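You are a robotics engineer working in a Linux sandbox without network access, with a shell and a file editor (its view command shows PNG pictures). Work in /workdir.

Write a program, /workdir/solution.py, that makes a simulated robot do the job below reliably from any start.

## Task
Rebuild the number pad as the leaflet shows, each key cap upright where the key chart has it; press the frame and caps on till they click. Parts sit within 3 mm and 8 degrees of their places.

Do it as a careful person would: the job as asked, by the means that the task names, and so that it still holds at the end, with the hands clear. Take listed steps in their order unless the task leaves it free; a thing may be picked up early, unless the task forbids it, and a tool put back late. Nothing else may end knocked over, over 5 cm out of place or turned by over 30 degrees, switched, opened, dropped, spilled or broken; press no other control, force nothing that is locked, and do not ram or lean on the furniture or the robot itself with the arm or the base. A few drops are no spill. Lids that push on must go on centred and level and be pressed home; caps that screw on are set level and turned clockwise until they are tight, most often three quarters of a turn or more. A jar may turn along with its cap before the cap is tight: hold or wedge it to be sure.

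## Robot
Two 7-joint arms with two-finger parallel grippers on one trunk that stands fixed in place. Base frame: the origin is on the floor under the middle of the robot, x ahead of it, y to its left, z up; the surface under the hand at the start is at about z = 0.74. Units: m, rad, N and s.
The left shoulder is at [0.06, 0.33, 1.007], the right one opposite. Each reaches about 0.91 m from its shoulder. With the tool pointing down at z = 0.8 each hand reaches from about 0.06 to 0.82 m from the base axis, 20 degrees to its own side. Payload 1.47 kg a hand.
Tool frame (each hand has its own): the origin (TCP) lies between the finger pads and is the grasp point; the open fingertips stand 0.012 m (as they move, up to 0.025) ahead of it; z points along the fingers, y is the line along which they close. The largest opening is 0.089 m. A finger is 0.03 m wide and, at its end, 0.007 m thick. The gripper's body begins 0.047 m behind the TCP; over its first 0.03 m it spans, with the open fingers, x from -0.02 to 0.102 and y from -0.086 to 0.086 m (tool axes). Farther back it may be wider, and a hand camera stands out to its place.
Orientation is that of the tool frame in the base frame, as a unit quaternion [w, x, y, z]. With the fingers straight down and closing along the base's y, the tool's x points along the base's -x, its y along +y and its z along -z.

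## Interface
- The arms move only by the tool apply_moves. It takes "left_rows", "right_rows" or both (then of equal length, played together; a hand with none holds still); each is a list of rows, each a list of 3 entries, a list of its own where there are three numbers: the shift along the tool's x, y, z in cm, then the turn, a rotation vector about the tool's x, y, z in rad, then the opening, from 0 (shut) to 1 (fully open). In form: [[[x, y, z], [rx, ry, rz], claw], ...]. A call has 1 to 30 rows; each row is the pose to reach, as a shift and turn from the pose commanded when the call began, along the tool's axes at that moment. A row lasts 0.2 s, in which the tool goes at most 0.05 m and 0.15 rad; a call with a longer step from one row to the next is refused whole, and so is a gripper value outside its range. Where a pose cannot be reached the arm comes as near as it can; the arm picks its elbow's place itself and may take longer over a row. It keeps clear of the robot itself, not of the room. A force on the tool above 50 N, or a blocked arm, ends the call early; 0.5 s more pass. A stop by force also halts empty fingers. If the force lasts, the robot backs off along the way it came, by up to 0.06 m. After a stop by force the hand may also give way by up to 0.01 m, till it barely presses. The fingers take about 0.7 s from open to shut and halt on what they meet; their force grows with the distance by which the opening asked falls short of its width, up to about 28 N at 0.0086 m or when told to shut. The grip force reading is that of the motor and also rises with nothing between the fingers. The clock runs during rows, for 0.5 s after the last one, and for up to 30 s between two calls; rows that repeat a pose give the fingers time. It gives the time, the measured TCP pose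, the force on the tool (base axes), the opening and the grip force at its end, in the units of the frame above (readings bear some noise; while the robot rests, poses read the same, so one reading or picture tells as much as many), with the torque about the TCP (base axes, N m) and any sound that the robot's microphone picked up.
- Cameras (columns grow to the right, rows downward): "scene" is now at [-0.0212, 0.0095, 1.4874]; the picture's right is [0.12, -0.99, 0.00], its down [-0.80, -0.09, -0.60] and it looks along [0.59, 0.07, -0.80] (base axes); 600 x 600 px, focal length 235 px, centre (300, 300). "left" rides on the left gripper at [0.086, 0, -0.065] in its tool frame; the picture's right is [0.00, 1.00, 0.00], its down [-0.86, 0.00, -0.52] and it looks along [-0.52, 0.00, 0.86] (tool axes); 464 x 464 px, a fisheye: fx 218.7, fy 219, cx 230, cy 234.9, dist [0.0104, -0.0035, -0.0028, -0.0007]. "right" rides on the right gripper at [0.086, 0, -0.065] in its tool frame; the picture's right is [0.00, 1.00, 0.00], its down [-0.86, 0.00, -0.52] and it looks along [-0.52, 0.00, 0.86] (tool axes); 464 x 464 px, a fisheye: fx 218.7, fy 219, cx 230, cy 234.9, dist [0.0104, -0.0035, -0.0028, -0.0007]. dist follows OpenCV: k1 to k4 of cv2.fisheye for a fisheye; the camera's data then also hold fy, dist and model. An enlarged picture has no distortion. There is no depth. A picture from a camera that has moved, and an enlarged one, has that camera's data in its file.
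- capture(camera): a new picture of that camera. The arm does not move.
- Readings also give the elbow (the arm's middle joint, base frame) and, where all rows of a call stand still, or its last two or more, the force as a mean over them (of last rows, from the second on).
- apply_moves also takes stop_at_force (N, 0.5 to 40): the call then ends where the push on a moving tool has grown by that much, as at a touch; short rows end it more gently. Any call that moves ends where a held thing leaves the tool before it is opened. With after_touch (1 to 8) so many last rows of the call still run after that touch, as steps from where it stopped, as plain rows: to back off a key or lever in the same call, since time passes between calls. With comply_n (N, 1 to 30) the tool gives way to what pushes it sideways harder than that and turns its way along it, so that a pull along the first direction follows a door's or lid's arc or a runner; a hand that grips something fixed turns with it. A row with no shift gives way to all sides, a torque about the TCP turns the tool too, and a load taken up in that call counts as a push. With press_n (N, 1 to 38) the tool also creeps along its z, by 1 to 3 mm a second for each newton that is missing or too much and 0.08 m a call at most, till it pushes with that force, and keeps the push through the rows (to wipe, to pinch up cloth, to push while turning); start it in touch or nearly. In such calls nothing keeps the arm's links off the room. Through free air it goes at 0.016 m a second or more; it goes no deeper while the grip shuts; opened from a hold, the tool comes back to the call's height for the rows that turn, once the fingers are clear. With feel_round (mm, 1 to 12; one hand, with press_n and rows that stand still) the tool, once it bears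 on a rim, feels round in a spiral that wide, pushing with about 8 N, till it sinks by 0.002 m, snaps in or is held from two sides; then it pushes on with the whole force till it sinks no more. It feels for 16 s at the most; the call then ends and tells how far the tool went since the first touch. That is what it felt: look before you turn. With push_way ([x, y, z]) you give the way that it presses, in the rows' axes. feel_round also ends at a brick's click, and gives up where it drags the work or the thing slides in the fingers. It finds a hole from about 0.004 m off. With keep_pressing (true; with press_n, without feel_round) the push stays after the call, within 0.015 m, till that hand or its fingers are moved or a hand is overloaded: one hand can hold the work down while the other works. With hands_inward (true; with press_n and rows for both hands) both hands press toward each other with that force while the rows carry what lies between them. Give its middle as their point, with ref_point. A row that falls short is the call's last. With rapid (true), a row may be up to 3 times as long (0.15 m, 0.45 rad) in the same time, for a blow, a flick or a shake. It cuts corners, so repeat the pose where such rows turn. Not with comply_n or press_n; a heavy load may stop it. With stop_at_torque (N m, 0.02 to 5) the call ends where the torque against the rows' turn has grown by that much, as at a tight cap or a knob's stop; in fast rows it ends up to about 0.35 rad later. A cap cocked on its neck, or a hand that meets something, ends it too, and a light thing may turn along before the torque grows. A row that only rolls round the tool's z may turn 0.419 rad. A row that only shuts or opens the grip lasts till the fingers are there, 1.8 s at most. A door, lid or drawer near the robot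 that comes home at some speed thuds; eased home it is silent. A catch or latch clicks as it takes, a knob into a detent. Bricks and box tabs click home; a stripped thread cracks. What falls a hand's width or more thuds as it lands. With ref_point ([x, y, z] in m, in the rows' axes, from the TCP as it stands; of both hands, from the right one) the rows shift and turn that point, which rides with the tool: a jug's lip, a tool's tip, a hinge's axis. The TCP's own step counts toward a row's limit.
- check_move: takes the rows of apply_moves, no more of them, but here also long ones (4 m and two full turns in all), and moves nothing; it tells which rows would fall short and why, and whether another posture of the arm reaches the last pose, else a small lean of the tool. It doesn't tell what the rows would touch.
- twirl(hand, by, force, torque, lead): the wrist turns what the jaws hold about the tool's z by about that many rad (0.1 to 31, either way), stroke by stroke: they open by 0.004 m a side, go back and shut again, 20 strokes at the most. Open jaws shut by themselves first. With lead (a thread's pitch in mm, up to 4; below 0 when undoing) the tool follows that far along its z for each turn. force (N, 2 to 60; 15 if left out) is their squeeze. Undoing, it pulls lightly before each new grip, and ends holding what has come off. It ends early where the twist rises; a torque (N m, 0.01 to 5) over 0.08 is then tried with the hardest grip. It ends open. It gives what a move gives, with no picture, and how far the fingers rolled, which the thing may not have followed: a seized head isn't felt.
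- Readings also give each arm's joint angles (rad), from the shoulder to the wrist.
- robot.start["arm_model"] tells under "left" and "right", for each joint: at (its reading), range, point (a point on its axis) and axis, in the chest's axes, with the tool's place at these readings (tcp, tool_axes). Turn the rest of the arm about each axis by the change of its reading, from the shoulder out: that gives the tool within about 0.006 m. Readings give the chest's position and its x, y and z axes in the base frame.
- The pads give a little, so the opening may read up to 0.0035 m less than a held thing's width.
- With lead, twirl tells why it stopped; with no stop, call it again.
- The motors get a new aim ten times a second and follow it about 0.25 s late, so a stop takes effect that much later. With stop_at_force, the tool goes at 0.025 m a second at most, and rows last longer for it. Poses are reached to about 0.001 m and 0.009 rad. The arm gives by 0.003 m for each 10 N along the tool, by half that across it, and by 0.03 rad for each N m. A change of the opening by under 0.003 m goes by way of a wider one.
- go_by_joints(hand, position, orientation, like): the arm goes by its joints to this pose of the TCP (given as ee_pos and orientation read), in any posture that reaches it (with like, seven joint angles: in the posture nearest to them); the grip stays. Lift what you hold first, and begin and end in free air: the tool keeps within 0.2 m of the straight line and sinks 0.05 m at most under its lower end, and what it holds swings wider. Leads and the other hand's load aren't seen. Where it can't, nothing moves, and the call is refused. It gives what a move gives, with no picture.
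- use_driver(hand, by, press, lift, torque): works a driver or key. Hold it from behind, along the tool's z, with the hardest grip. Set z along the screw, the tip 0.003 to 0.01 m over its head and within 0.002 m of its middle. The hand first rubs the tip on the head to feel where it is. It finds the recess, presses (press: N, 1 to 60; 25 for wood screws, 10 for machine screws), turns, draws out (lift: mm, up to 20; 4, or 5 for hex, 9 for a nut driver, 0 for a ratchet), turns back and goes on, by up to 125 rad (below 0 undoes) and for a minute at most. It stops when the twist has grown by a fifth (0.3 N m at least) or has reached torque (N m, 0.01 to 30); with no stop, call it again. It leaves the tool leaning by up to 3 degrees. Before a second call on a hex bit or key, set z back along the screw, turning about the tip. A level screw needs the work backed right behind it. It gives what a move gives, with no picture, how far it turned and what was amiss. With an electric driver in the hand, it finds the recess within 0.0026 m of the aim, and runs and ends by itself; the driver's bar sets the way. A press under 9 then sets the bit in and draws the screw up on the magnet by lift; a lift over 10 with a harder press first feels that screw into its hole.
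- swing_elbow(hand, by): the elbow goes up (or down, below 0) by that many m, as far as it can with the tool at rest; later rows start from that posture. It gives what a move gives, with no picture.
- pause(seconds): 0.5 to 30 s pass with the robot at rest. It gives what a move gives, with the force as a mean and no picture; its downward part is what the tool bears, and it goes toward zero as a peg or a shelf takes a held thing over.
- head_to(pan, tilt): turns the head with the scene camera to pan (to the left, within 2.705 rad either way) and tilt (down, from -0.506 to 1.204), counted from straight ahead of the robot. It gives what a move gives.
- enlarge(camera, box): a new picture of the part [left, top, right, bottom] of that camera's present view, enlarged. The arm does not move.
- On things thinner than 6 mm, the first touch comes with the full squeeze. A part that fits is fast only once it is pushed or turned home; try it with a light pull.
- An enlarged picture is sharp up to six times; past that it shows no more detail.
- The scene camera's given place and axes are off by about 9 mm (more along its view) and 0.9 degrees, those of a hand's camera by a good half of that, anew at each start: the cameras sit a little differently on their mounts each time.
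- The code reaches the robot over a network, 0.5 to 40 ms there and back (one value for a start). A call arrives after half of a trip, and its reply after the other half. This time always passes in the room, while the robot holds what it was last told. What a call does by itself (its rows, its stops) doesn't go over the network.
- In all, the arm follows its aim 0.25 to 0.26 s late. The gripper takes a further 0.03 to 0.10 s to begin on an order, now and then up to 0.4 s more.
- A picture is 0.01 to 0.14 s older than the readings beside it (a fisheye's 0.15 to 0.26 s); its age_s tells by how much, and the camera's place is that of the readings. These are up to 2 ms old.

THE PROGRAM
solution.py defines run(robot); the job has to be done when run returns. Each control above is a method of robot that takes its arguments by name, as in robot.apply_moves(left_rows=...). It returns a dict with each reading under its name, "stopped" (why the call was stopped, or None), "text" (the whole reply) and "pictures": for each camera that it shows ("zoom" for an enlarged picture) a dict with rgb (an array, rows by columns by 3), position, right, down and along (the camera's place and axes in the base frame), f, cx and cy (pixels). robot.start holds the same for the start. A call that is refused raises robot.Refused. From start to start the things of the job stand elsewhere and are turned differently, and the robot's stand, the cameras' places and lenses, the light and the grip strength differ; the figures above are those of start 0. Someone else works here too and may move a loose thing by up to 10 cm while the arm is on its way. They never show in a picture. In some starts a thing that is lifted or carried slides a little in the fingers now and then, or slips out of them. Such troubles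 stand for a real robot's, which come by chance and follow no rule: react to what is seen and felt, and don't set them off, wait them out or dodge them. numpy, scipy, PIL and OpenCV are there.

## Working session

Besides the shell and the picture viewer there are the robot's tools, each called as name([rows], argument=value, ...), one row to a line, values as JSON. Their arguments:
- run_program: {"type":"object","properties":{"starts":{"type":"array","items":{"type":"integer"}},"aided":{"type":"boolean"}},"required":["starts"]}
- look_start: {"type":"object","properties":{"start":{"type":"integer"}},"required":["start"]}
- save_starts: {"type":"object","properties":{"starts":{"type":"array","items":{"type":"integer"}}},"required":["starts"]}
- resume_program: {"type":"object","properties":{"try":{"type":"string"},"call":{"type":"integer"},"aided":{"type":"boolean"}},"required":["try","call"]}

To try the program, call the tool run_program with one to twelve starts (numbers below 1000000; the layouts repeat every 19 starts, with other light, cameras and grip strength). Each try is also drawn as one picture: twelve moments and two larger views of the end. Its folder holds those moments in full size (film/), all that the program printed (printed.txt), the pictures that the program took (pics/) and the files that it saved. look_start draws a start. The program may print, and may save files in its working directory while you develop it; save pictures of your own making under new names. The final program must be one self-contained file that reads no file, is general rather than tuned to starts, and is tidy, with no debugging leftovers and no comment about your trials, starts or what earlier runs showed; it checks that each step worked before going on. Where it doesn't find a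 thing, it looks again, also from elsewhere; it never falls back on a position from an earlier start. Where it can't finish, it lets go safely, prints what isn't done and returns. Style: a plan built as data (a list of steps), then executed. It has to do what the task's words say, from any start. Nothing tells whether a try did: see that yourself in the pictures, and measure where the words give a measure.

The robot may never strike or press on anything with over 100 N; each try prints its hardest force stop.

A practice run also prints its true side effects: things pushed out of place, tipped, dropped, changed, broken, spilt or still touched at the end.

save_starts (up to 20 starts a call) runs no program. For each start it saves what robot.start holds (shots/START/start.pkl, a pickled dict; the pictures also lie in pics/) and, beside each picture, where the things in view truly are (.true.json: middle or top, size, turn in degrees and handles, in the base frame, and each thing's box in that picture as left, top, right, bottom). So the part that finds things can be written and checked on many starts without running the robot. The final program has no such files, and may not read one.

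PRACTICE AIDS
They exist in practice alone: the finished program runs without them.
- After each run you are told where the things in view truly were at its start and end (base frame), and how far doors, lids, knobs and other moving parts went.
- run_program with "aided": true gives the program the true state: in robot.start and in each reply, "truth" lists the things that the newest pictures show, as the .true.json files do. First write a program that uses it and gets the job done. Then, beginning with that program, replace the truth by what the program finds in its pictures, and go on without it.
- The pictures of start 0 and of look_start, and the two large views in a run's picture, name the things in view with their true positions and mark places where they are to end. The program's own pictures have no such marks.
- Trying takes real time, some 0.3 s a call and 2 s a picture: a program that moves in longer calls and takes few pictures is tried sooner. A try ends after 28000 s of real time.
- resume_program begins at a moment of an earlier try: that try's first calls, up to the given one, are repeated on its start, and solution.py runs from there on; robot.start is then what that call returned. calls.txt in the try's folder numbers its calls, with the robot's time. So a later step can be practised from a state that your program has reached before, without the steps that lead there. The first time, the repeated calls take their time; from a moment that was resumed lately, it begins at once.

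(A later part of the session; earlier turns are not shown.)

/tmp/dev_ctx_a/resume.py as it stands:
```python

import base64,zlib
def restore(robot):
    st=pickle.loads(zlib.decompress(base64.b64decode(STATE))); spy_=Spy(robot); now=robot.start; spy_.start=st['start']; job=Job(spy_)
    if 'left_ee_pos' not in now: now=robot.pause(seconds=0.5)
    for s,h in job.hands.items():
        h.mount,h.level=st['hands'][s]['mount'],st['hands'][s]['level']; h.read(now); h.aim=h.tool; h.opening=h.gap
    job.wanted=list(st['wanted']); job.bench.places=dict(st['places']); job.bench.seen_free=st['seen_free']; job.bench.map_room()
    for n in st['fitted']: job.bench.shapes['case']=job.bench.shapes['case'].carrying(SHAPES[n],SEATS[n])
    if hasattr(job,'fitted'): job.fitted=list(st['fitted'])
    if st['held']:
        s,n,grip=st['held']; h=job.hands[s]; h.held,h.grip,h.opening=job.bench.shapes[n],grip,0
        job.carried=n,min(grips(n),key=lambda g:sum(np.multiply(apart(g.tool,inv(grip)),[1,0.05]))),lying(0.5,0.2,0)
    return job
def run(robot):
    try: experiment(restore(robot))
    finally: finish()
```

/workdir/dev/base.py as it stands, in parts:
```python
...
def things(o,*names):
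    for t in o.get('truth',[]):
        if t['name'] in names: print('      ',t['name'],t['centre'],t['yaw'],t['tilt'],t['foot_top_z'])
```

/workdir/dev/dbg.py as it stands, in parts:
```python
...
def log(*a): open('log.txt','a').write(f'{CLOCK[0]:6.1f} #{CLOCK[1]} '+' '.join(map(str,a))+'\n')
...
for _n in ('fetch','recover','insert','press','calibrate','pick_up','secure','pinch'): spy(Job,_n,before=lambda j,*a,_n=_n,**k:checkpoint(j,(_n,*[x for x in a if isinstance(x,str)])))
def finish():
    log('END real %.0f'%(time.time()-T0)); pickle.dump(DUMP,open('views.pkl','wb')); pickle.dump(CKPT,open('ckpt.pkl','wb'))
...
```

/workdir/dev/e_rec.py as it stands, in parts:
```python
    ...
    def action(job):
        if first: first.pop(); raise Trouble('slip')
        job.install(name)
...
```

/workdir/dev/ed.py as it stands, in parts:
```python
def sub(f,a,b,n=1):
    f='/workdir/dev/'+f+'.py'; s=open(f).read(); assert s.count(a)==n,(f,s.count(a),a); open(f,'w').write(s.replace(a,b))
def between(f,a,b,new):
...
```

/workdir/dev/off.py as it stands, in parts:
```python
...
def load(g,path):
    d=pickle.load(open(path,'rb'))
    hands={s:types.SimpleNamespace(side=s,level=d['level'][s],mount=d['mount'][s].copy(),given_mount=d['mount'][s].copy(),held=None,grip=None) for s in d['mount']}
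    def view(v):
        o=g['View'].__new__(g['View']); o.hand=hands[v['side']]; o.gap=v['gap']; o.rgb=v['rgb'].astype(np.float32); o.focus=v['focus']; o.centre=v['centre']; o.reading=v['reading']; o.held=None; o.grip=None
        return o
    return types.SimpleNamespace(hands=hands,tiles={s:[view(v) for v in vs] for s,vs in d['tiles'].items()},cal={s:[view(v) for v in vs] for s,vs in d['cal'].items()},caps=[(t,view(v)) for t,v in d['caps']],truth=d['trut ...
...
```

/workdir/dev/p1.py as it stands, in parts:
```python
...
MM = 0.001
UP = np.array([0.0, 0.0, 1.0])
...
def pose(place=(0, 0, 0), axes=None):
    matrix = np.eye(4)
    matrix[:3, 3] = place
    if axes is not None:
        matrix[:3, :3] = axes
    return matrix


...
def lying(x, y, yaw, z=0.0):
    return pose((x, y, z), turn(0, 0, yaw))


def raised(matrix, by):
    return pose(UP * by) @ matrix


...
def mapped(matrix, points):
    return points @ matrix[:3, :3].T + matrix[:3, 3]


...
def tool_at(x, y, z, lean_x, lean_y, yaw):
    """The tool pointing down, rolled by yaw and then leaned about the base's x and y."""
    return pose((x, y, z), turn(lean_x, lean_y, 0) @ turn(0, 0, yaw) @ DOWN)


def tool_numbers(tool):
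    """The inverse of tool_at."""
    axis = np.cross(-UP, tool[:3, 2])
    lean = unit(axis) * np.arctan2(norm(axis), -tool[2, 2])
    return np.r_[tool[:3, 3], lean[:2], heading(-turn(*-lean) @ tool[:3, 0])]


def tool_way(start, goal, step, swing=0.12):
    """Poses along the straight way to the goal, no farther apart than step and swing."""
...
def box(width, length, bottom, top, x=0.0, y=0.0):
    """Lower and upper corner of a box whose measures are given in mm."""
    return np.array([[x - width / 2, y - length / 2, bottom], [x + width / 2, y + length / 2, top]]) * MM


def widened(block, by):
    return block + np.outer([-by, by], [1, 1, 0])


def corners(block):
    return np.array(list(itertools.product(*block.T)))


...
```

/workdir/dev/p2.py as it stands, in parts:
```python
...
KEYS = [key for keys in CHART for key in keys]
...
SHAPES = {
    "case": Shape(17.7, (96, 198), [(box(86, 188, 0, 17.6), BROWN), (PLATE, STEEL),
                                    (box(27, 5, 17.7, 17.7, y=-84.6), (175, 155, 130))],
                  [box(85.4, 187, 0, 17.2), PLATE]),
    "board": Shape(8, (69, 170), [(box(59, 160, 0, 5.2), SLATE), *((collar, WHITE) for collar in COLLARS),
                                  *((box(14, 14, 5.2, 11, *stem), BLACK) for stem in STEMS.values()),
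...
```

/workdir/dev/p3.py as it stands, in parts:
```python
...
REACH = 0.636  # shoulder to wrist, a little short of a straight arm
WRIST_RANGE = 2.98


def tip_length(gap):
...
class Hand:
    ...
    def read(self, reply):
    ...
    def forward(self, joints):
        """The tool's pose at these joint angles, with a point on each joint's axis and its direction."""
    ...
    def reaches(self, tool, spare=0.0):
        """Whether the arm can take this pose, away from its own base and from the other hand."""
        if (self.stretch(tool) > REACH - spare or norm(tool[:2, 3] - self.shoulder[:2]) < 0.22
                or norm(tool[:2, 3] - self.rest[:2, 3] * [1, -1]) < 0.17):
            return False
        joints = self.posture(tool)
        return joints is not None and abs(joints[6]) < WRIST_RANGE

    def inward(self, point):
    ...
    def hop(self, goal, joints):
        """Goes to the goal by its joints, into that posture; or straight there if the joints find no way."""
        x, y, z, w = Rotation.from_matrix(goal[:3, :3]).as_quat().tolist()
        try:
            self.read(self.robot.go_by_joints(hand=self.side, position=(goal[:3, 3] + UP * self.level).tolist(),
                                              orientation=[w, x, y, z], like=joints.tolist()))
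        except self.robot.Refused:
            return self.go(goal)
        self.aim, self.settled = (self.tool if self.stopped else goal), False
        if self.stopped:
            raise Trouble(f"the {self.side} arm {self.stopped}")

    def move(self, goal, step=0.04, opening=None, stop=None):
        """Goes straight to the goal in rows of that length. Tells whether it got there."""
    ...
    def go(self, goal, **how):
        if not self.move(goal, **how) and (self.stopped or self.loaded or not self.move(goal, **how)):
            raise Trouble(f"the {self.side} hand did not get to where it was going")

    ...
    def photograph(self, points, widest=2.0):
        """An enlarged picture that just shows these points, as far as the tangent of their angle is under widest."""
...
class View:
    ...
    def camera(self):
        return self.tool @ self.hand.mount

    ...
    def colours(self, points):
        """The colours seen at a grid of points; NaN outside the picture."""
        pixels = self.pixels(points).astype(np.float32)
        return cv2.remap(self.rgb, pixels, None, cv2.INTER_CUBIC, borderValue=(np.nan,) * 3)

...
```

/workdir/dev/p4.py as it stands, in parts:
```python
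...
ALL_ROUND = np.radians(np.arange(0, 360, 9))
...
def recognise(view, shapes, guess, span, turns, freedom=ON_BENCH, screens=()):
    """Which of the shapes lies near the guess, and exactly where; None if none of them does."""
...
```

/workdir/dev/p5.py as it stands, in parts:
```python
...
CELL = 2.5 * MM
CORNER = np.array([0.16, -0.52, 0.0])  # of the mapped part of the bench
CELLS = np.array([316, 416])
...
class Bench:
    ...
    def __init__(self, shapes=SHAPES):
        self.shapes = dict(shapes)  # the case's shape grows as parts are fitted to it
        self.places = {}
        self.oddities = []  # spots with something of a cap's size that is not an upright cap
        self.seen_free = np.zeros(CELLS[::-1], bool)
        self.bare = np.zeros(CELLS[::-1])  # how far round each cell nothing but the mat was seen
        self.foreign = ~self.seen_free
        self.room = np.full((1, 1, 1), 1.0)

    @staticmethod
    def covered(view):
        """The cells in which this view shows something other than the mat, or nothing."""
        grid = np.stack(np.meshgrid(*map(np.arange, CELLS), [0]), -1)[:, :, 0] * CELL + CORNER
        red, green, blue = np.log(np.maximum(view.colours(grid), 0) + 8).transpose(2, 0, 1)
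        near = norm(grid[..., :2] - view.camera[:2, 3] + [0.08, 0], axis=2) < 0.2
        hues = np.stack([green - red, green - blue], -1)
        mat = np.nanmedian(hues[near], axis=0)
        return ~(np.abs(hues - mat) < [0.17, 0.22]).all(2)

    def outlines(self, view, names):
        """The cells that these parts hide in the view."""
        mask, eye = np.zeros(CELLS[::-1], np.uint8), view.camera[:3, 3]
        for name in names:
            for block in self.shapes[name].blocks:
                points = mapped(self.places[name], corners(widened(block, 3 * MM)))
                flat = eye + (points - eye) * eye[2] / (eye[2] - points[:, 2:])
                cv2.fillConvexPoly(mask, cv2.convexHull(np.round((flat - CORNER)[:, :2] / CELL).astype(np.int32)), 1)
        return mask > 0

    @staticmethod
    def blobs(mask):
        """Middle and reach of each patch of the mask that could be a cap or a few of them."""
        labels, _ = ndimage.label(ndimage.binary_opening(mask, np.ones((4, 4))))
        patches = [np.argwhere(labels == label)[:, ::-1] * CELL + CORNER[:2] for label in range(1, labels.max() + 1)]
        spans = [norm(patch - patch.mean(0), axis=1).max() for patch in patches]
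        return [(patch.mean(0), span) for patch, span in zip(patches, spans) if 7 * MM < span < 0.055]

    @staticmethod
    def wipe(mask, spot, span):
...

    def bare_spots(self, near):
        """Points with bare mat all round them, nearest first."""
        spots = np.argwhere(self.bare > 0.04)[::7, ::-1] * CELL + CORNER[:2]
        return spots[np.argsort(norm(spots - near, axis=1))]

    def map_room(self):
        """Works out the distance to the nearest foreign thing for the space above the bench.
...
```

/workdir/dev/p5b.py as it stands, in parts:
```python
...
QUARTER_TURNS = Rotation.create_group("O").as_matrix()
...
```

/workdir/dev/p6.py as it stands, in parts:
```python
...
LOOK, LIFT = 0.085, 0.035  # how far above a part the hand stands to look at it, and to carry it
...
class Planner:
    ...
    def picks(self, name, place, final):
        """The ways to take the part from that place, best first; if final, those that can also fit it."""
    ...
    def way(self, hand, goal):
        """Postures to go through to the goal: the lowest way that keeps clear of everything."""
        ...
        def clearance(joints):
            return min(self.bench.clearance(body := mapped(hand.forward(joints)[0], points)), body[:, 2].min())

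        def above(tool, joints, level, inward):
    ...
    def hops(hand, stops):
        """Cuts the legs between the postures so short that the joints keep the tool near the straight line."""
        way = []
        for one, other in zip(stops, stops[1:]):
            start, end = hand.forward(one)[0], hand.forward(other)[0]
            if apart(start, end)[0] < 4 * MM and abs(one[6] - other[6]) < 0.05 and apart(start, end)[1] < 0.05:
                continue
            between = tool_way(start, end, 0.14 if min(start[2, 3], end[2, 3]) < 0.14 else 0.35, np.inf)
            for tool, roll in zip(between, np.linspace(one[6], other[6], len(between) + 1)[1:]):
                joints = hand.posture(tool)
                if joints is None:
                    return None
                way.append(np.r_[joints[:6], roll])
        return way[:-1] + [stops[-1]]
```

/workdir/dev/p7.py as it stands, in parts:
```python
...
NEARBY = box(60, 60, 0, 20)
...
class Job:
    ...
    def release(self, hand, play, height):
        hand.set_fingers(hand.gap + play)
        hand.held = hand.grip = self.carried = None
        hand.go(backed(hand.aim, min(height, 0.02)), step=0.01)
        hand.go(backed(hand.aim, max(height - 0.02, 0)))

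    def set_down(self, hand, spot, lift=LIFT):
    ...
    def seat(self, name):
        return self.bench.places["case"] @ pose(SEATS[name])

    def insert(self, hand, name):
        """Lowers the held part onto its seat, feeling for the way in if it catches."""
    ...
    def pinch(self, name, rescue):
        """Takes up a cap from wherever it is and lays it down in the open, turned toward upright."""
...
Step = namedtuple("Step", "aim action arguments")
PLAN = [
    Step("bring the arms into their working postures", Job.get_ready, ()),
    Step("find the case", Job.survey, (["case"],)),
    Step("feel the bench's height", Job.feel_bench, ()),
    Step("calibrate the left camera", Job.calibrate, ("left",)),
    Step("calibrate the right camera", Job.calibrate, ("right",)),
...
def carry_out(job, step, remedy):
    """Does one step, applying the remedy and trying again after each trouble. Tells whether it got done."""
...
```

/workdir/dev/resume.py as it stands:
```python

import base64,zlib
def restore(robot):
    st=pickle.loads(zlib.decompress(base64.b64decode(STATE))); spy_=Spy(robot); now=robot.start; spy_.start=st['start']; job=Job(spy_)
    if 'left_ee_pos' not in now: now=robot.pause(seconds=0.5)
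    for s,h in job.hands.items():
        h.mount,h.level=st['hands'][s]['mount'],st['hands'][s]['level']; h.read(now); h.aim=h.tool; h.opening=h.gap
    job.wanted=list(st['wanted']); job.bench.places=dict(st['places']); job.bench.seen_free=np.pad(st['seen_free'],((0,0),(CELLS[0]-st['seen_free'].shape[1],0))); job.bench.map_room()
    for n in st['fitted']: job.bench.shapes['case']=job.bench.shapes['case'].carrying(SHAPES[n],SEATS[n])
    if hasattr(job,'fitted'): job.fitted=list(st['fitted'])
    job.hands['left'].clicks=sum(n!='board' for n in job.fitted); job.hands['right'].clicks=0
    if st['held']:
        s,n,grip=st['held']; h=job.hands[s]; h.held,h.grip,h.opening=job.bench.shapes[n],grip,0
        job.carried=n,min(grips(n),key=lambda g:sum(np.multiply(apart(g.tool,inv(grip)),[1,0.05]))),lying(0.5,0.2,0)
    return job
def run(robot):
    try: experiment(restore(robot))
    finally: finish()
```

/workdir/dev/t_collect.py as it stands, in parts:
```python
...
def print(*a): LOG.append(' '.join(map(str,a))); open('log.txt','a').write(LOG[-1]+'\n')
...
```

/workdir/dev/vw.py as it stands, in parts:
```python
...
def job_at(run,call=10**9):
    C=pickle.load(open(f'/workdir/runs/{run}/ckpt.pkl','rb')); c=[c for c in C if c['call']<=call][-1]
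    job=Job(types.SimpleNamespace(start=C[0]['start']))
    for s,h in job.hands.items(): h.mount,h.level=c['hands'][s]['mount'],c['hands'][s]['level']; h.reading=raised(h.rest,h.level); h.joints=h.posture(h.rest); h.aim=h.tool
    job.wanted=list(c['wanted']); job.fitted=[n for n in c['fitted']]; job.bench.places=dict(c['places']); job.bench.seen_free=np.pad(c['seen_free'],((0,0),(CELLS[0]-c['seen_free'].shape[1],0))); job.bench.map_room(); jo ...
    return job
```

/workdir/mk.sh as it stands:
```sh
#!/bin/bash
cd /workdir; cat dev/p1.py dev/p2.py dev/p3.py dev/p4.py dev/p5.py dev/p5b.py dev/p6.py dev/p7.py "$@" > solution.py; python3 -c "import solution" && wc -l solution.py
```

```bash
cd /workdir/dev; cat ed.py; cp -r /workdir/dev /workdir/dev_ctx_c 2>/dev/null; cat > /tmp/e1.py <<'E'
import sys; sys.path.insert(0,'/workdir/dev')
from ed import *
sub('p3.py','''WRIST_RANGE = 2.98
''','''WRIST_RANGE = 2.98
WALL_SIDE = -0.40  # elbow and wrist stay left of this, off the wall next to the right shoulder
''')
sub('p3.py','''        """Whether the arm can take this pose, away from its own base and from the other hand."""''',
'''        """Whether the arm can take this pose with a bent wrist, away from its base, the other hand and the wall."""''')
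sub('p3.py','''        return joints is not None and abs(joints[6]) < WRIST_RANGE
''','''        return (joints is not None and joints[5] > 0.1 and abs(joints[6]) < WRIST_RANGE
                and self.forward(joints)[1][2:, 1].min() > WALL_SIDE + 0.015)
''')
sub('p3.py','''        """Goes to the goal by its joints, into that posture; or straight there if the joints find no way."""''',
'''        """Goes to the goal by its joints, into that posture; if that is refused, along the same way in rows."""''')
sub('p3.py','''        except self.robot.Refused:
            return self.go(goal)
''','''        except self.robot.Refused:
            for between in np.linspace(self.joints, joints, 5)[1:-1]:
                self.go(self.forward(between)[0])
            return self.go(goal)
''')
sub('p6.py','''            return min(self.bench.clearance(body := mapped(hand.forward(joints)[0], points)), body[:, 2].min())
''','''            tool, pivots, _ = hand.forward(joints)
            body = mapped(tool, points)
            return min(self.bench.clearance(body), body[:, 2].min(), pivots[2:, 1].min() - WALL_SIDE)
''')
sub('p6.py','''            between = tool_way(start, end, 0.14 if min(start[2, 3], end[2, 3]) < 0.14 else 0.35, np.inf)
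''','''            unrolled = tool_at(*tool_numbers(end)[:5], tool_numbers(start)[5])
            between = tool_way(start, unrolled, 0.14 if min(start[2, 3], end[2, 3]) < 0.14 else 0.35, 0.4)
''')
E
python3 /tmp/e1.py; cat > /tmp/feas.py <<'E'
import sys; sys.path.insert(0,'/workdir/dev')
from vw import *
import glob,os,time
seen=set()
for run in sorted(glob.glob('/workdir/runs/02[46]_*'))[::-1]:
    r=os.path.basename(run); s=int(r.split('start')[1])%19
    if s in seen or not os.path.exists(run+'/ckpt.pkl'): continue
    C=pickle.load(open(run+'/ckpt.pkl','rb')); c=[c for c in C if c['where'][0]=='fetch']
    if not c: continue
    seen.add(s); out=[]
    for x in c:
        n=x['where'][1]; job=job_at(r,x['call'])
        if n not in job.bench.places: continue
        p=job.planner.picks(n,job.bench.places[n],True)
        if not p:
            q=job.planner.picks(n,job.bench.places[n],False); out.append((n,len(q),q and round(float(q[0].cost),1)))
    print(s,r,len(c),out,flush=True)
E
time python3 /tmp/feas.py
```

```text
def sub(f,a,b,n=1):
    f='/workdir/dev/'+f+'.py'; s=open(f).read(); assert s.count(a)==n,(f,s.count(a),a); open(f,'w').write(s.replace(a,b))
def between(f,a,b,new):
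    f='/workdir/dev/'+f+'.py'; s=open(f).read(); assert s.count(a)==1,(s.count(a),a); i=s.index(a); j=s.index(b,i+1) if b else len(s); open(f,'w').write(s[:i]+new+s[j:])
11 026_start68 15 [('9', 36, 3.3), ('+', 34, 3.4)]
10 026_start67 16 [('7', 50, 3.0), ('2', 46, 2.1)]
9 026_start66 7 []
8 026_start65 11 [('1', 14, 4.0)]
7 026_start64 9 [('8', 46, 2.8), ('5', 26, 4.1)]
6 026_start63 15 [('1', 12, 3.0)]
5 026_start62 17 [('7', 80, 1.6), ('7', 4, 4.6)]
4 026_start61 15 [('7', 2, 6.8)]
3 026_start60 18 [('7', 122, 0.7), ('8', 20, 2.6), ('9', 14, 3.1), ('4', 8, 3.6), ('5', 10, 4.8), ('+', 6, 4.2), ('DEL', 34, 2.8), ('ENTER', 10, 3.8)]
2 026_start59 15 []
1 026_start58 10 [('9', 2, 6.5), ('5', 58, 2.4), ('6', 22, 4.1)]
0 026_start57 8 [('7', 174, 1.1), ('9', 20, 4.0), ('6', 2, 5.3)]
18 024_start56 16 [('6', 20, 3.4), ('DEL', 102, 1.7), ('ENTER', 146, 0.6)]
16 024_start54 15 [('1', 34, 2.9), ('2', 74, 1.6)]
15 024_start53 15 []
14 024_start52 8 []
13 024_start51 15 [('+', 76, 4.1)]
12 024_start50 15 [('7', 6, 4.5), ('8', 58, 2.2), ('4', 62, 2.0), ('5', 136, 0.8), ('2', 38, 2.5), ('DEL', 26, 3.5)]Traceback (most recent call last):
  File "/tmp/e1.py", line 3, in <module>
    sub('p3.py','''WRIST_RANGE = 2.98
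    ~~~^^^^^^^^^^^^^^^^^^^^^^^^^^^^^^
    ''','''WRIST_RANGE = 2.98
    ^^^^^^^^^^^^^^^^^^^^^^^^^
    WALL_SIDE = -0.40  # elbow and wrist stay left of this, off the wall next to the right shoulder
    ^^^^^^^^^^^^^^^^^^^^^^^^^^^^^^^^^^^^^^^^^^^^^^^^^^^^^^^^^^^^^^^^^^^^^^^^^^^^^^^^^^^^^^^^^^^^^^^
    ''')
    ^^^^
  File "/workdir/dev/ed.py", line 2, in sub
    f='/workdir/dev/'+f+'.py'; s=open(f).read(); assert s.count(a)==n,(f,s.count(a),a); open(f,'w').write(s.replace(a,b))
                                 ~~~~^^^
FileNotFoundError: [Errno 2] No such file or directory: '/workdir/dev/p3.py.py'

real	2m5.656s
user	1m55.833s
sys	0m9.794s
```

```bash
cd /workdir/dev; sed -i "s/'p3.py'/'p3'/; s/'p6.py'/'p6'/" /tmp/e1.py; python3 /tmp/e1.py && python3 /tmp/feas.py | cut -c1-220
```

```text
11 026_start68 15 [('9', 32, 3.3), ('+', 32, 3.4)]
10 026_start67 16 [('7', 50, 3.0), ('2', 46, 2.1)]
9 026_start66 7 []
8 026_start65 11 [('1', 14, 4.0)]
7 026_start64 9 [('8', 46, 2.8), ('5', 26, 4.1)]
6 026_start63 15 [('1', 12, 3.0)]
5 026_start62 17 [('7', 78, 1.6), ('7', 0, [])]
4 026_start61 15 [('7', 2, 6.8)]
3 026_start60 18 [('7', 120, 0.7), ('8', 20, 2.6), ('9', 14, 3.1), ('4', 8, 3.6), ('5', 10, 4.8), ('+', 6, 4.2), ('DEL', 34, 2.8), ('ENTER', 10, 3.8)]
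2 026_start59 15 []
1 026_start58 10 [('9', 2, 6.5), ('5', 58, 2.4), ('6', 20, 4.1)]
0 026_start57 8 [('7', 168, 1.1), ('9', 20, 4.0), ('6', 0, [])]
18 024_start56 16 [('6', 20, 3.4), ('DEL', 100, 1.7), ('ENTER', 138, 0.6)]
16 024_start54 15 [('1', 32, 2.9), ('2', 72, 1.6)]
15 024_start53 15 []
14 024_start52 8 []
13 024_start51 15 [('+', 76, 4.1)]
12 024_start50 15 [('7', 6, 4.5), ('8', 56, 2.2), ('4', 62, 2.0), ('5', 134, 0.8), ('2', 38, 2.5), ('DEL', 26, 3.5)]
```

```bash
cd /workdir/dev; cat > /tmp/e2.py <<'E'
import sys; sys.path.insert(0,'/workdir/dev')
from ed import *
sub('p3','''        """Whether the arm can take this pose with a bent wrist, away from its base, the other hand and the wall."""''',
'''        """Whether the arm can take this pose, away from its own base, the other hand and the wall."""''')
sub('p3','''joints is not None and joints[5] > 0.1 and abs''','''joints is not None and abs''')

# oddities
sub('p5','''        self.oddities = []  # spots with something of a cap's size that is not an upright cap
        self.seen_free = np.zeros(CELLS[::-1], bool)
''','''        self.seen_free = np.zeros(CELLS[::-1], bool)
        self.seen_odd = np.zeros(CELLS[::-1], bool)  # something showed there that is no known part
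''')
between('p5','''    @staticmethod
    def covered(view):''','''    def outlines(''','''    @staticmethod
    def sort_cells(view):
        """The cells in which this view shows the mat, and those in which it shows something else."""
        grid = np.stack(np.meshgrid(*map(np.arange, CELLS), [0]), -1)[:, :, 0] * CELL + CORNER
        red, green, blue = np.log(np.maximum(view.colours(grid), 0) + 8).transpose(2, 0, 1)
        near = norm(grid[..., :2] - view.camera[:2, 3] + [0.08, 0], axis=2) < 0.2
        hues = np.stack([green - red, green - blue], -1)
        mat = (np.abs(hues - np.nanmedian(hues[near], axis=0)) < [0.17, 0.22]).all(2)
        return mat, ~mat & np.isfinite(green)

''')
between('p5','''    @staticmethod
    def blobs(mask):''','''    def bare_spots''','''    @staticmethod
    def blobs(mask, least=4):
        """Middle and reach of each patch of the mask that could be a cap or a few of them."""
        labels, _ = ndimage.label(ndimage.binary_opening(mask, np.ones((least, least))))
        patches = [np.argwhere(labels == label)[:, ::-1] * CELL + CORNER[:2] for label in range(1, labels.max() + 1)]
        spans = [norm(patch - patch.mean(0), axis=1).max() for patch in patches]
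        return [(patch.mean(0), span) for patch, span in zip(patches, spans) if 1.75 * MM * least < span < 0.055]

    @staticmethod
    def disc(spot, span):
        rows, columns = np.indices(CELLS[::-1])
        return np.hypot(columns * CELL + CORNER[0] - spot[0], rows * CELL + CORNER[1] - spot[1]) < span + CELL

    def enter(self, view):
        """Notes where this view shows the bench to be free of foreign things."""
        (mat, other), parts = self.sort_cells(view), self.outlines(view, self.places)
        self.seen_free |= mat | parts
        self.seen_odd = (self.seen_odd | other) & ~(parts & (self.bare == 0) & self.footprints()) if False else (self.seen_odd | other & ~parts)
        room = ndimage.distance_transform_edt(~ndimage.binary_opening(~mat, np.ones((3, 3)))) * CELL
        self.bare = np.maximum(self.bare, room)

''')
E
grep -n "covered\|oddities\|outlines(\|wipe" p*.py dbg.py e_rec.py st.py resume.py | cut -c1-170
```

```text
p5.py:18:        self.oddities = []  # spots with something of a cap's size that is not an upright cap
p5.py:25:    def covered(view):
p5.py:34:    def outlines(self, view, names):
p5.py:53:    def wipe(mask, spot, span):
p5.py:59:        covered = self.covered(view)
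p5.py:60:        self.seen_free |= ~covered | self.outlines(view, self.places)
p5.py:61:        room = ndimage.distance_transform_edt(~ndimage.binary_opening(covered, np.ones((3, 3)))) * CELL
p7.py:101:        covered, caps = bench.covered(view), {name: SHAPES[name] for name in self.wanted if name in KEYS}
p7.py:104:            for spot, span in bench.blobs(covered & ~bench.outlines(view, bench.places)):
p7.py:112:                    bench.wipe(covered, spot, span)
p7.py:113:                    bench.oddities += [np.r_[spot, 0]] * (match is None)
p7.py:428:        spots = [spot for spot in self.bench.oddities if name in KEYS and self.bench.room_at(spot[None]) > 0]
dbg.py:66:spy(Job,'take_stock',after=lambda r,j:log('  STOCK missing',r,'odd',len(j.bench.oddities)))
```

```bash
cd /workdir/dev; python3 - <<'E'
s=open('/tmp/e2.py').read()
s=s.replace('''        self.seen_odd = (self.seen_odd | other) & ~(parts & (self.bare == 0) & self.footprints()) if False else (self.seen_odd | other & ~parts)
''','''        self.seen_odd |= other & ~parts
''').replace("self.outlines(view, self.places)\n        self.seen_free","self.outlines(view.camera[:3, 3])\n        self.seen_free")
s+='''
between('p5',"    def outlines(","            for block in self.shapes[name].blocks:",\'\'\'    def outlines(self, eye):
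        """The cells that the parts hide from the eye."""
        mask = np.zeros(CELLS[::-1], np.uint8)
        for name in self.places:
\'\'\')
sub('p5',"    def bare_spots",\'\'\'    def note_changes(self, former):
        """Notes the spots where something of a cap's size now lies that is no upright cap."""
        new = self.seen_odd & (self.bare == 0) & former.seen_free & ~self.outlines(UP * 1e3)
        self.oddities = [np.r_[spot, 0] for spot, _ in self.blobs(new, least=3)]

    def bare_spots\'\'\')
sub('p5',"        self.seen_free = np.zeros(CELLS[::-1], bool)\\n","        self.oddities = []\\n        self.seen_free = np.zeros(CELLS[::-1], bool)\\n")
between('p7',"        covered, caps = bench.covered(view)","            if len(bench.places) == known:",\'\'\'        unexplained, caps = ~bench.sort_cells(view)[0], {name: SHAPES[name] for name in self.wanted if name in KEYS}
        for _ in range(3):
            known = len(bench.places)
            for spot, span in bench.blobs(unexplained & ~bench.outlines(view.camera[:3, 3])):
                if set(caps) <= set(bench.places) or bench.bare[bench.disc(spot, 4 * MM)].min(initial=1) > 0:
                    continue
                close = hand.photograph(corners(box(30 + 2 * span / MM, 30 + 2 * span / MM, 0, 13)) + [*spot, 0])
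                match = recognise(close, caps, lying(*spot, 0), max(span - 5 * MM, 0.012), ALL_ROUND)
                if match and match.name not in bench.places:
                    bench.places[match.name] = match.place
                else:
                    unexplained &= ~bench.disc(spot, span)
\'\'\')
between('p7',"        if missing:  # what is new","        bench.map_room()",\'\'\'        bench.note_changes(former)
        if missing:  # what is new on the bench may be one of them
            bench.seen_free |= former.seen_free
        for name in missing:
            if name == "case" and name in former.places:
                bench.places[name] = former.places[name]
            elif name in former.places:
                self.strays.setdefault(name, former.places[name][:3, 3])
\'\'\')
between('p7',"        lost = self.strays[name]\\n","        matches = []",\'\'\'        lost, surveyed = self.strays[name], self.bench.places.pop(name, None)
        spots = sorted(self.bench.oddities, key=lambda spot: norm(spot - lost))[:5] if name in KEYS else []
        leads = [(surveyed, NEARBY)] * (surveyed is not None) + [(pose(spot), NEARBY) for spot in spots]
        leads += [(self.bench.places["case"], widened(self.bench.shapes["case"].bounds, 0.025))] * (name in KEYS)
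\'\'\')
sub('p7',"self.strays.setdefault(name, self.bench.places.get(name, self.seat(name))[:3, 3])","self.strays.setdefault(name, self.seat(name)[:3, 3])")
sub('p7',\'\'\'            hand.go(raised(pinch.tool, LIFT), step=0.01)
            self.set_down(hand, spot)
            self.strays[name] = spot[:3, 3]
\'\'\',\'\'\'            hand.go(raised(pinch.tool, LIFT), step=0.01)
            self.set_down(hand, spot)
\'\'\')
sub('p7',\'\'\'        self.bench.places[name] = spot
        self.release(\'\'\',\'\'\'        self.bench.places[name] = spot
        if name in self.strays:
            self.strays[name] = spot[:3, 3]
        self.release(\'\'\')
sub('p7',"    def recover(self):",\'\'\'    def let_go(self):
        """Lowers whatever a hand still holds till it touches, and opens the fingers."""
        for hand in self.hands.values():
            if hand.held:
                hand.move(raised(hand.aim, -hand.aim[2, 3]), step=2 * MM, stop=3)
                self.release(hand, 0.01, LOOK)

    def recover(self):\'\'\')
between('p7',"def carry_out(","    print(\\"The number pad is",\'\'\'def carry_out(job, step, remedy=None):
    """Does one step, applying the remedy and trying again after each trouble. Tells whether it got done."""
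    for attempt in range(ATTEMPTS):
        try:
            if attempt and remedy:
                remedy(job)
            step.action(job, *step.arguments)
            return True
        except (Trouble, job.robot.Refused) as trouble:
            print(f"Trouble while trying to {step.aim}: {trouble}.")
    return False


def run(robot):
    job = Job(robot)
    for index, step in enumerate(PLAN):
        if not carry_out(job, step, Job.recover):
            for last in GIVING_UP:
                carry_out(job, last)
            print("Not done:", "; ".join(step.aim for step in PLAN[index:-1] or PLAN[index:]) + ".")
            return
\'\'\')
sub('p7',"ATTEMPTS = 8\\n",\'\'\'GIVING_UP = [Step("set down what is held", Job.free_hands, ()), Step("let go", Job.let_go, ()), PLAN[-1]]
ATTEMPTS = 8
\'\'\')
sub('p5b',"    count, flips = 5000, QUARTER_TURNS if name in KEYS else np.eye(3)[None]\\n","    count, flips = (8000, QUARTER_TURNS) if name in KEYS else (30000, np.eye(3)[None])\\n")
sub('dbg',"'odd',len(j.bench.oddities)","'odd',[np.round(o[:2]*1000).tolist() for o in j.bench.oddities][:8]")
'''
open('/tmp/e2.py','w').write(s)
E
python3 /tmp/e2.py; sed -n 70,125p p7.py
```

```text
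            raise Trouble(f"nothing is seen of {', '.join(missing)}")

    def take_stock(self):
        """Looks over the bench from above for the wanted parts and maps what else is on it. Tells which are missing."""
        former, bench = self.bench, Bench(self.bench.shapes)
        for count, (side, x, y) in enumerate(STATIONS):
            if count >= 3 and set(self.wanted) <= set(bench.places):
                break
            hand = self.hands[side]
            tool = tool_at(0, 0, 0, -0.25 * hand.sign, 0, hand.sign * np.pi / 2)
            self.travel(hand, pose([x, y, 0.4] - mapped(tool, hand.mount[:3, 3]), tool[:3, :3]))
            hand.set_fingers(OPEN)
            self.scan(hand, bench, hand.photograph(corners(box(720, 520, 0, 0)) + [x + 0.01, y + 0.025 * hand.sign, 0]))
        missing = [name for name in self.wanted if name not in bench.places]
        bench.note_changes(former)
        if missing:  # what is new on the bench may be one of them
            bench.seen_free |= former.seen_free
        for name in missing:
            if name == "case" and name in former.places:
                bench.places[name] = former.places[name]
            elif name in former.places:
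                self.strays.setdefault(name, former.places[name][:3, 3])
        bench.map_room()
        self.bench = self.planner.bench = bench
        return missing

    def scan(self, hand, bench, view):
        """Takes a closer look at everything in the view that could be a part not found yet."""
        for name in [name for name in self.wanted if name not in KEYS and name not in bench.places]:
            shape = {name: bench.shapes[name]}
            rough = search(view, shape, lying(*view.camera[:2, 3], 0), 0.33, ALL_ROUND, 4 * MM)[0]
            if rough.score > 0.3:
                close = self.picture_of(hand, shape[name], rough.place, 0.035)
                freedom = ANYHOW if hand.mount is hand.given_mount else ON_BENCH
                match = recognise(close, shape, rough.place, 0.035, np.r_[NEARLY, NEARLY + np.pi], freedom, hand.screens())
                if match:
                    bench.places[name] = lying(*match.place[:2, 3], heading(match.place[:, 0]))
        unexplained, caps = ~bench.sort_cells(view)[0], {name: SHAPES[name] for name in self.wanted if name in KEYS}
        for _ in range(3):
            known = len(bench.places)
            for spot, span in bench.blobs(unexplained & ~bench.outlines(view.camera[:3, 3])):
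                if set(caps) <= set(bench.places) or bench.bare[bench.disc(spot, 4 * MM)].min(initial=1) > 0:
                    continue
                close = hand.photograph(corners(box(30 + 2 * span / MM, 30 + 2 * span / MM, 0, 13)) + [*spot, 0])
                match = recognise(close, caps, lying(*spot, 0), max(span - 5 * MM, 0.012), ALL_ROUND)
                if match and match.name not in bench.places:
                    bench.places[match.name] = match.place
                else:
                    unexplained &= ~bench.disc(spot, span)
            if len(bench.places) == known:
                break
        bench.enter(view)

    def feel_bench(self):
        """Touches a bare spot of the bench with each hand to learn its height."""
        levels = []
```

```bash
cd /workdir/dev; python3 - <<'E'
from ed import *
between('p7',"        if missing:  # what is new","        bench.map_room()",'''        if missing:  # what is new on the bench may be one of them
            bench.places, bench.seen_free = {**former.places, **bench.places}, bench.seen_free | former.seen_free
''')
sub('p7',"self.strays.setdefault(name, self.seat(name)[:3, 3])","self.strays.setdefault(name, self.bench.places.get(name, self.seat(name))[:3, 3])")
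E
cat /tmp/p.py; sed -i 's/def finish():/def finish():\n    DUMP[:]=[d for d in DUMP if d["who"][-1:]!=["scan"]]/' dbg.py; cd ..; ./mk.sh dev/dbg.py /tmp/p.py dev/chaos.py
```

```text
P_CAP=0.4; P_BIG=0.5
1831 solution.py
```

run_program(starts=[57,59,61,68], aided=true)

```text
start 57: the program ran to its end; ended at 446 s after 341 calls; force stops 0; side effects: none; picture: runs/029_start57/film.png
truly, at the start (base frame, m): keypad case middle [0.614, 0.052, 0.753], turned -101.0 degrees; switch board middle [0.631, 0.184, 0.746], turned -85.0 degrees; top frame middle [0.549, 0.304, 0.752], turned 105.0 degrees; key cap middle [0.631, -0.081, 0.746], turned -151.0 degrees; key cap middle [0.376, 0.048, 0.746], turned -123.0 degrees; key cap middle [0.729, -0.062, 0.746], turned 35.0 degrees; key cap middle [0.441, -0.023, 0.746], turned 64.0 degrees; key cap middle [0.581, -0.043, 0.746], turned -78.0 degrees; key cap middle [0.746, 0.16, 0.746], turned 175.0 degrees; key cap middle [0.448, -0.167, 0.746], turned 141.0 degrees; key cap middle [0.701, -0.127, 0.746], turned -107.0 degrees; key cap middle [0.519, -0.157, 0.746], turned 81.0 degrees; key cap middle [0.684, -0.185, 0.746], turned 37.0 degrees; key cap middle [0.444, 0.059, 0.746], turned -155.0 degrees; key cap middle [0.467, 0.179, 0.746], turned -4.0 degrees; key cap middle [0.584, -0.123, 0.746], turned 78.0 degrees
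truly, at the end (base frame, m): keypad case middle [0.614, 0.052, 0.753], turned -101.0 degrees; switch board middle [0.614, 0.052, 0.763], turned -101.0 degrees; top frame middle [0.614, 0.052, 0.771], turned -101.0 degrees; key cap middle [0.674, 0.06, 0.778], turned -106.0 degrees; key cap middle [0.671, 0.041, 0.779], turned -102.0 degrees; key cap middle [0.729, -0.062, 0.746], turned 35.0 degrees; key cap middle [0.441, -0.023, 0.746], turned 64.0 degrees; key cap middle [0.581, -0.043, 0.746], turned -78.0 degrees; key cap middle [0.746, 0.16, 0.746], turned 175.0 degrees; key cap middle [0.448, -0.167, 0.746], turned 141.0 degrees; key cap middle [0.701, -0.127, 0.746], turned -107.0 degrees; key cap middle [0.519, -0.157, 0.746], turned 81.0 degrees; key cap middle [0.684, -0.185, 0.746], turned 37.0 degrees; key cap middle [0.444, 0.059, 0.746], turned -155.0 degrees; key cap middle [0.467, 0.179, 0.746], turned -4.0 degrees; key cap middle [0.584, -0.123, 0.746], turned 78.0 degrees
Trouble while trying to press on the cap 8: the left hand did not get to where it was going.
Trouble while trying to press on the cap 8: there is no clear way for the right hand.
Trouble while trying to press on the cap 8: there is no clear way for the right hand.
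Trouble while trying to press on the cap 8: there is no clear way for the right hand.
Trouble while trying to press on the cap 8: there is no clear way for the right hand.
Trouble while trying to press on the cap 8: there is no clear way for the right hand.
Trouble while trying to press on the cap 8: there is no clear way for the right hand.
Trouble while trying to press on the cap 8: there is no clear way for the right hand.
Trouble while trying to take the hands clear: there is no clear way for the right hand.
Trouble while trying to take the hands clear: there is no clear way for the right hand.
Trouble while trying to take the hands clear: there is no clear way for the right hand.
Trouble while trying to take the hands clear: there is no clear way for the right hand.
Trouble while trying to take the hands clear: there is no clear way for the right hand.
Trouble while trying to take the hands clear: there is no clear way for the right hand.
Trouble while trying to take the hands clear: there is no clear way for the right hand.
Trouble while trying to take the hands clear: there is no clear way for the right hand.
Not done: press on the cap 8; press on the cap 9; press on the cap 4; press on the cap 5; press on the cap 6; press on the cap 1; press on the cap 2; press on the cap 3; press on the cap 0; press on the cap +; press on the cap DEL; press on the cap ENTER; check the finished pad.

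start 59: the program ran to its end; ended at 524 s after 370 calls; force stops 3, the hardest at 50 N; side effects: none; picture: runs/029_start59/film.png
truly, at the start (base frame, m): keypad case middle [0.653, -0.051, 0.753], turned -106.0 degrees; switch board middle [0.566, 0.069, 0.746], turned -86.0 degrees; top frame middle [0.65, 0.175, 0.752], turned -93.0 degrees; key cap middle [0.5, -0.121, 0.746], turned 164.0 degrees; key cap middle [0.523, -0.226, 0.746], turned 133.0 degrees; key cap middle [0.475, -0.181, 0.746], turned 180.0 degrees; key cap middle [0.665, -0.263, 0.746], turned 91.0 degrees; key cap middle [0.408, -0.077, 0.746], turned -46.0 degrees; key cap middle [0.488, -0.349, 0.746], turned -75.0 degrees; key cap middle [0.606, -0.207, 0.746], turned 43.0 degrees; key cap middle [0.433, -0.313, 0.746], turned -15.0 degrees; key cap middle [0.58, -0.355, 0.746], turned 67.0 degrees; key cap middle [0.449, -0.231, 0.746], turned 37.0 degrees; key cap middle [0.676, -0.181, 0.746], turned 21.0 degrees; key cap middle [0.476, -0.075, 0.746], turned -33.0 degrees; key cap middle [0.374, -0.282, 0.746], turned -84.0 degrees
truly, at the end (base frame, m): keypad case middle [0.641, -0.051, 0.753], turned -107.0 degrees; switch board middle [0.667, -0.123, 0.758], turned -108.0 degrees; top frame middle [0.65, 0.175, 0.752], turned -93.0 degrees; key cap middle [0.5, -0.121, 0.746], turned 164.0 degrees; key cap middle [0.523, -0.226, 0.746], turned 133.0 degrees; key cap middle [0.475, -0.181, 0.746], turned 180.0 degrees; key cap middle [0.665, -0.263, 0.746], turned 91.0 degrees; key cap middle [0.408, -0.077, 0.746], turned -46.0 degrees; key cap middle [0.488, -0.349, 0.746], turned -75.0 degrees; key cap middle [0.606, -0.207, 0.746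], turned 43.0 degrees; key cap middle [0.433, -0.313, 0.746], turned -15.0 degrees; key cap middle [0.58, -0.355, 0.746], turned 67.0 degrees; key cap middle [0.449, -0.231, 0.746], turned 37.0 degrees; key cap middle [0.676, -0.181, 0.746], turned 21.0 degrees; key cap middle [0.476, -0.075, 0.746], turned -33.0 degrees; key cap middle [0.374, -0.282, 0.746], turned -84.0 degrees
Trouble while trying to set the switch board on the case's pegs: forced drop.
Trouble while trying to set the switch board on the case's pegs: the right hand did not get to where it was going.
Trouble while trying to set the switch board on the case's pegs: the right hand did not get to where it was going.
Trouble while trying to set the switch board on the case's pegs: the right hand did not get to where it was going.
Trouble while trying to set the switch board on the case's pegs: the right hand did not get to where it was going.
Trouble while trying to set the switch board on the case's pegs: the right hand did not get to where it was going.
Trouble while trying to set the switch board on the case's pegs: the right hand did not get to where it was going.
Trouble while trying to set the switch board on the case's pegs: the right hand did not get to where it was going.
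Trouble while trying to set down what is held: the right hand did not get to where it was going.
Trouble while trying to set down what is held: the right hand did not get to where it was going.
Trouble while trying to set down what is held: the right hand did not get to where it was going.
Trouble while trying to set down what is held: the right hand did not get to where it was going.
Trouble while trying to set down what is held: the right hand did not get to where it was going.
Trouble while trying to set down what is held: the right hand did not get to where it was going.
Trouble while trying to set down what is held: the right hand did not get to where it was going.
Trouble while trying to set down what is held: the right hand did not get to where it was going.
Not done: set the switch board on the case's pegs; press the frame on; press on the cap 7; press on the cap 8; press on the cap 9; press on the cap 4; press on the cap 5; press on the cap 6; press on the cap 1; press on the cap 2; press on the cap 3; press on the cap 0; press on the cap +; press on the cap DEL; press on the cap ENTER; check the finished pad.

start 61: the program ran to its end; ended at 568 s after 427 calls; force stops 0; side effects: none; picture: runs/029_start61/film.png
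truly, at the start (base frame, m): keypad case middle [0.596, -0.01, 0.753], turned -90.0 degrees; switch board middle [0.613, 0.088, 0.746], turned -91.0 degrees; top frame middle [0.521, 0.234, 0.752], turned -96.0 degrees; key cap middle [0.738, -0.017, 0.746], turned -55.0 degrees; key cap middle [0.534, -0.152, 0.746], turned -19.0 degrees; key cap middle [0.452, -0.151, 0.746], turned 111.0 degrees; key cap middle [0.675, 0.208, 0.746], turned -76.0 degrees; key cap middle [0.481, -0.248, 0.746], turned 134.0 degrees; key cap middle [0.652, -0.287, 0.746], turned 139.0 degrees; key cap middle [0.569, -0.093, 0.746], turned -7.0 degrees; key cap middle [0.473, -0.071, 0.746], turned 100.0 degrees; key cap middle [0.45, 0.008, 0.746], turned -163.0 degrees; key cap middle [0.627, -0.136, 0.746], turned 130.0 degrees; key cap middle [0.623, 0.147, 0.746], turned 161.0 degrees; key cap middle [0.565, -0.212, 0.746], turned -25.0 degrees; key cap middle [0.669, -0.115, 0.746], turned -100.0 degrees
truly, at the end (base frame, m): keypad case middle [0.596, -0.01, 0.753], turned -90.0 degrees; switch board middle [0.596, -0.01, 0.763], turned -90.0 degrees; top frame middle [0.596, -0.01, 0.771], turned -90.0 degrees; key cap middle [0.654, 0.01, 0.778], turned -90.0 degrees; key cap middle [0.654, -0.01, 0.778], turned -91.0 degrees; key cap middle [0.654, -0.029, 0.778], turned -90.0 degrees; key cap middle [0.612, -0.026, 0.772], turned 90.0 degrees; key cap middle [0.481, -0.248, 0.746], turned 134.0 degrees; key cap middle [0.652, -0.287, 0.746], turned 139.0 degrees; key cap middle [0.569, -0.093, 0.746], turned -7.0 degrees; key cap middle [0.473, -0.071, 0.746], turned 100.0 degrees; key cap middle [0.45, 0.008, 0.746], turned -163.0 degrees; key cap middle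 [0.627, -0.136, 0.746], turned 130.0 degrees; key cap middle [0.623, 0.147, 0.746], turned 161.0 degrees; key cap middle [0.565, -0.212, 0.746], turned -25.0 degrees; key cap middle [0.669, -0.115, 0.746], turned -100.0 degrees
Trouble while trying to press on the cap 4: forced drop.
Trouble while trying to press on the cap 4: there is no clear way for the right hand.
Trouble while trying to press on the cap 4: there is no clear way for the right hand.
Trouble while trying to press on the cap 4: there is no clear way for the right hand.
Trouble while trying to press on the cap 4: there is no clear way for the right hand.
Trouble while trying to press on the cap 4: there is no clear way for the right hand.
Trouble while trying to press on the cap 4: there is no clear way for the right hand.
Trouble while trying to press on the cap 4: there is no clear way for the right hand.
Trouble while trying to take the hands clear: there is no clear way for the right hand.
Trouble while trying to take the hands clear: there is no clear way for the right hand.
Trouble while trying to take the hands clear: there is no clear way for the right hand.
Trouble while trying to take the hands clear: there is no clear way for the right hand.
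Trouble while trying to take the hands clear: there is no clear way for the right hand.
Trouble while trying to take the hands clear: there is no clear way for the right hand.
Trouble while trying to take the hands clear: there is no clear way for the right hand.
Trouble while trying to take the hands clear: there is no clear way for the right hand.
Not done: press on the cap 4; press on the cap 5; press on the cap 6; press on the cap 1; press on the cap 2; press on the cap 3; press on the cap 0; press on the cap +; press on the cap DEL; press on the cap ENTER; check the finished pad.

start 68: the program ran to its end; ended at 2825 s after 1976 calls; force stops 0; side effects: none; picture: runs/029_start68/film.png
truly, at the start (base frame, m): keypad case middle [0.568, 0.045, 0.753], turned 86.0 degrees; switch board middle [0.578, 0.187, 0.746], turned -86.0 degrees; top frame middle [0.579, 0.302, 0.752], turned -82.0 degrees; key cap middle [0.705, -0.088, 0.746], turned 31.0 degrees; key cap middle [0.617, -0.158, 0.746], turned 30.0 degrees; key cap middle [0.729, 0.126, 0.746], turned 173.0 degrees; key cap middle [0.64, -0.243, 0.746], turned -160.0 degrees; key cap middle [0.418, 0.057, 0.746], turned -106.0 degrees; key cap middle [0.658, -0.052, 0.746], turned -66.0 degrees; key cap middle [0.363, -0.1, 0.746], turned -31.0 degrees; key cap middle [0.606, -0.101, 0.746], turned 127.0 degrees; key cap middle [0.548, -0.048, 0.746], turned -153.0 degrees; key cap middle [0.405, -0.114, 0.746], turned -4.0 degrees; key cap middle [0.726, -0.002, 0.746], turned -88.0 degrees; key cap middle [0.371, 0.01, 0.746], turned -117.0 degrees; key cap middle [0.54, -0.184, 0.746], turned -38.0 degrees
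truly, at the end (base frame, m): keypad case middle [0.567, 0.045, 0.753], turned 86.0 degrees; switch board middle [0.567, 0.045, 0.763], turned 86.0 degrees; top frame middle [0.567, 0.045, 0.771], turned 86.0 degrees; key cap middle [0.508, 0.03, 0.778], turned 85.0 degrees; key cap middle [0.509, 0.05, 0.778], turned 86.0 degrees; key cap middle [0.511, 0.069, 0.778], turned 87.0 degrees; key cap middle [0.537, 0.028, 0.778], turned 86.0 degrees; key cap middle [0.539, 0.048, 0.778], turned 86.0 degrees; key cap middle [0.54, 0.067, 0.778], turned 85.0 degrees; key cap middle [0.566, 0.026, 0.778], turned 86.0 degrees; key cap middle [0.529, 0.15, 0.746], turned 83.0 degrees; key cap middle [0.548, -0.048, 0.746], turned -153.0 degrees; key cap middle [0.405, -0.114, 0.746], turned -4.0 degrees; key cap middle [0.726, -0.002, 0.746], turned -88.0 degrees; key cap middle [0.371, 0.01, 0.746], turned -117.0 degrees; key cap middle [0.54, -0.184, 0.746], turned -38.0 degrees
Trouble while trying to set the switch board on the case's pegs: forced drop.
Trouble while trying to press the frame on: forced drop.
Trouble while trying to press on the cap 8: forced drop.
Trouble while trying to press on the cap 9: forced drop.
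Trouble while trying to press on the cap 9: 9 is not where it was.
Trouble while trying to press on the cap 5: forced drop.
Trouble while trying to press on the cap 2: forced drop.
Trouble while trying to press on the cap 2: nothing is seen of 2.
Trouble while trying to press on the cap 2: there is no clear way for the right hand.
Trouble while trying to press on the cap 2: there is no clear way for the right hand.
Trouble while trying to press on the cap 2: there is no clear way for the right hand.
Trouble while trying to press on the cap 2: there is no clear way for the right hand.
Trouble while trying to press on the cap 2: there is no clear way for the right hand.
Trouble while trying to press on the cap 2: there is no clear way for the right hand.
Trouble while trying to take the hands clear: there is no clear way for the right hand.
Trouble while trying to take the hands clear: there is no clear way for the right hand.
Trouble while trying to take the hands clear: there is no clear way for the right hand.
Trouble while trying to take the hands clear: there is no clear way for the right hand.
Trouble while trying to take the hands clear: there is no clear way for the right hand.
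Trouble while trying to take the hands clear: there is no clear way for the right hand.
Trouble while trying to take the hands clear: there is no clear way for the right hand.
Trouble while trying to take the hands clear: there is no clear way for the right hand.
Not done: press on the cap 2; press on the cap 3; press on the cap 0; press on the cap +; press on the cap DEL; press on the cap ENTER; check the finished pad.
```

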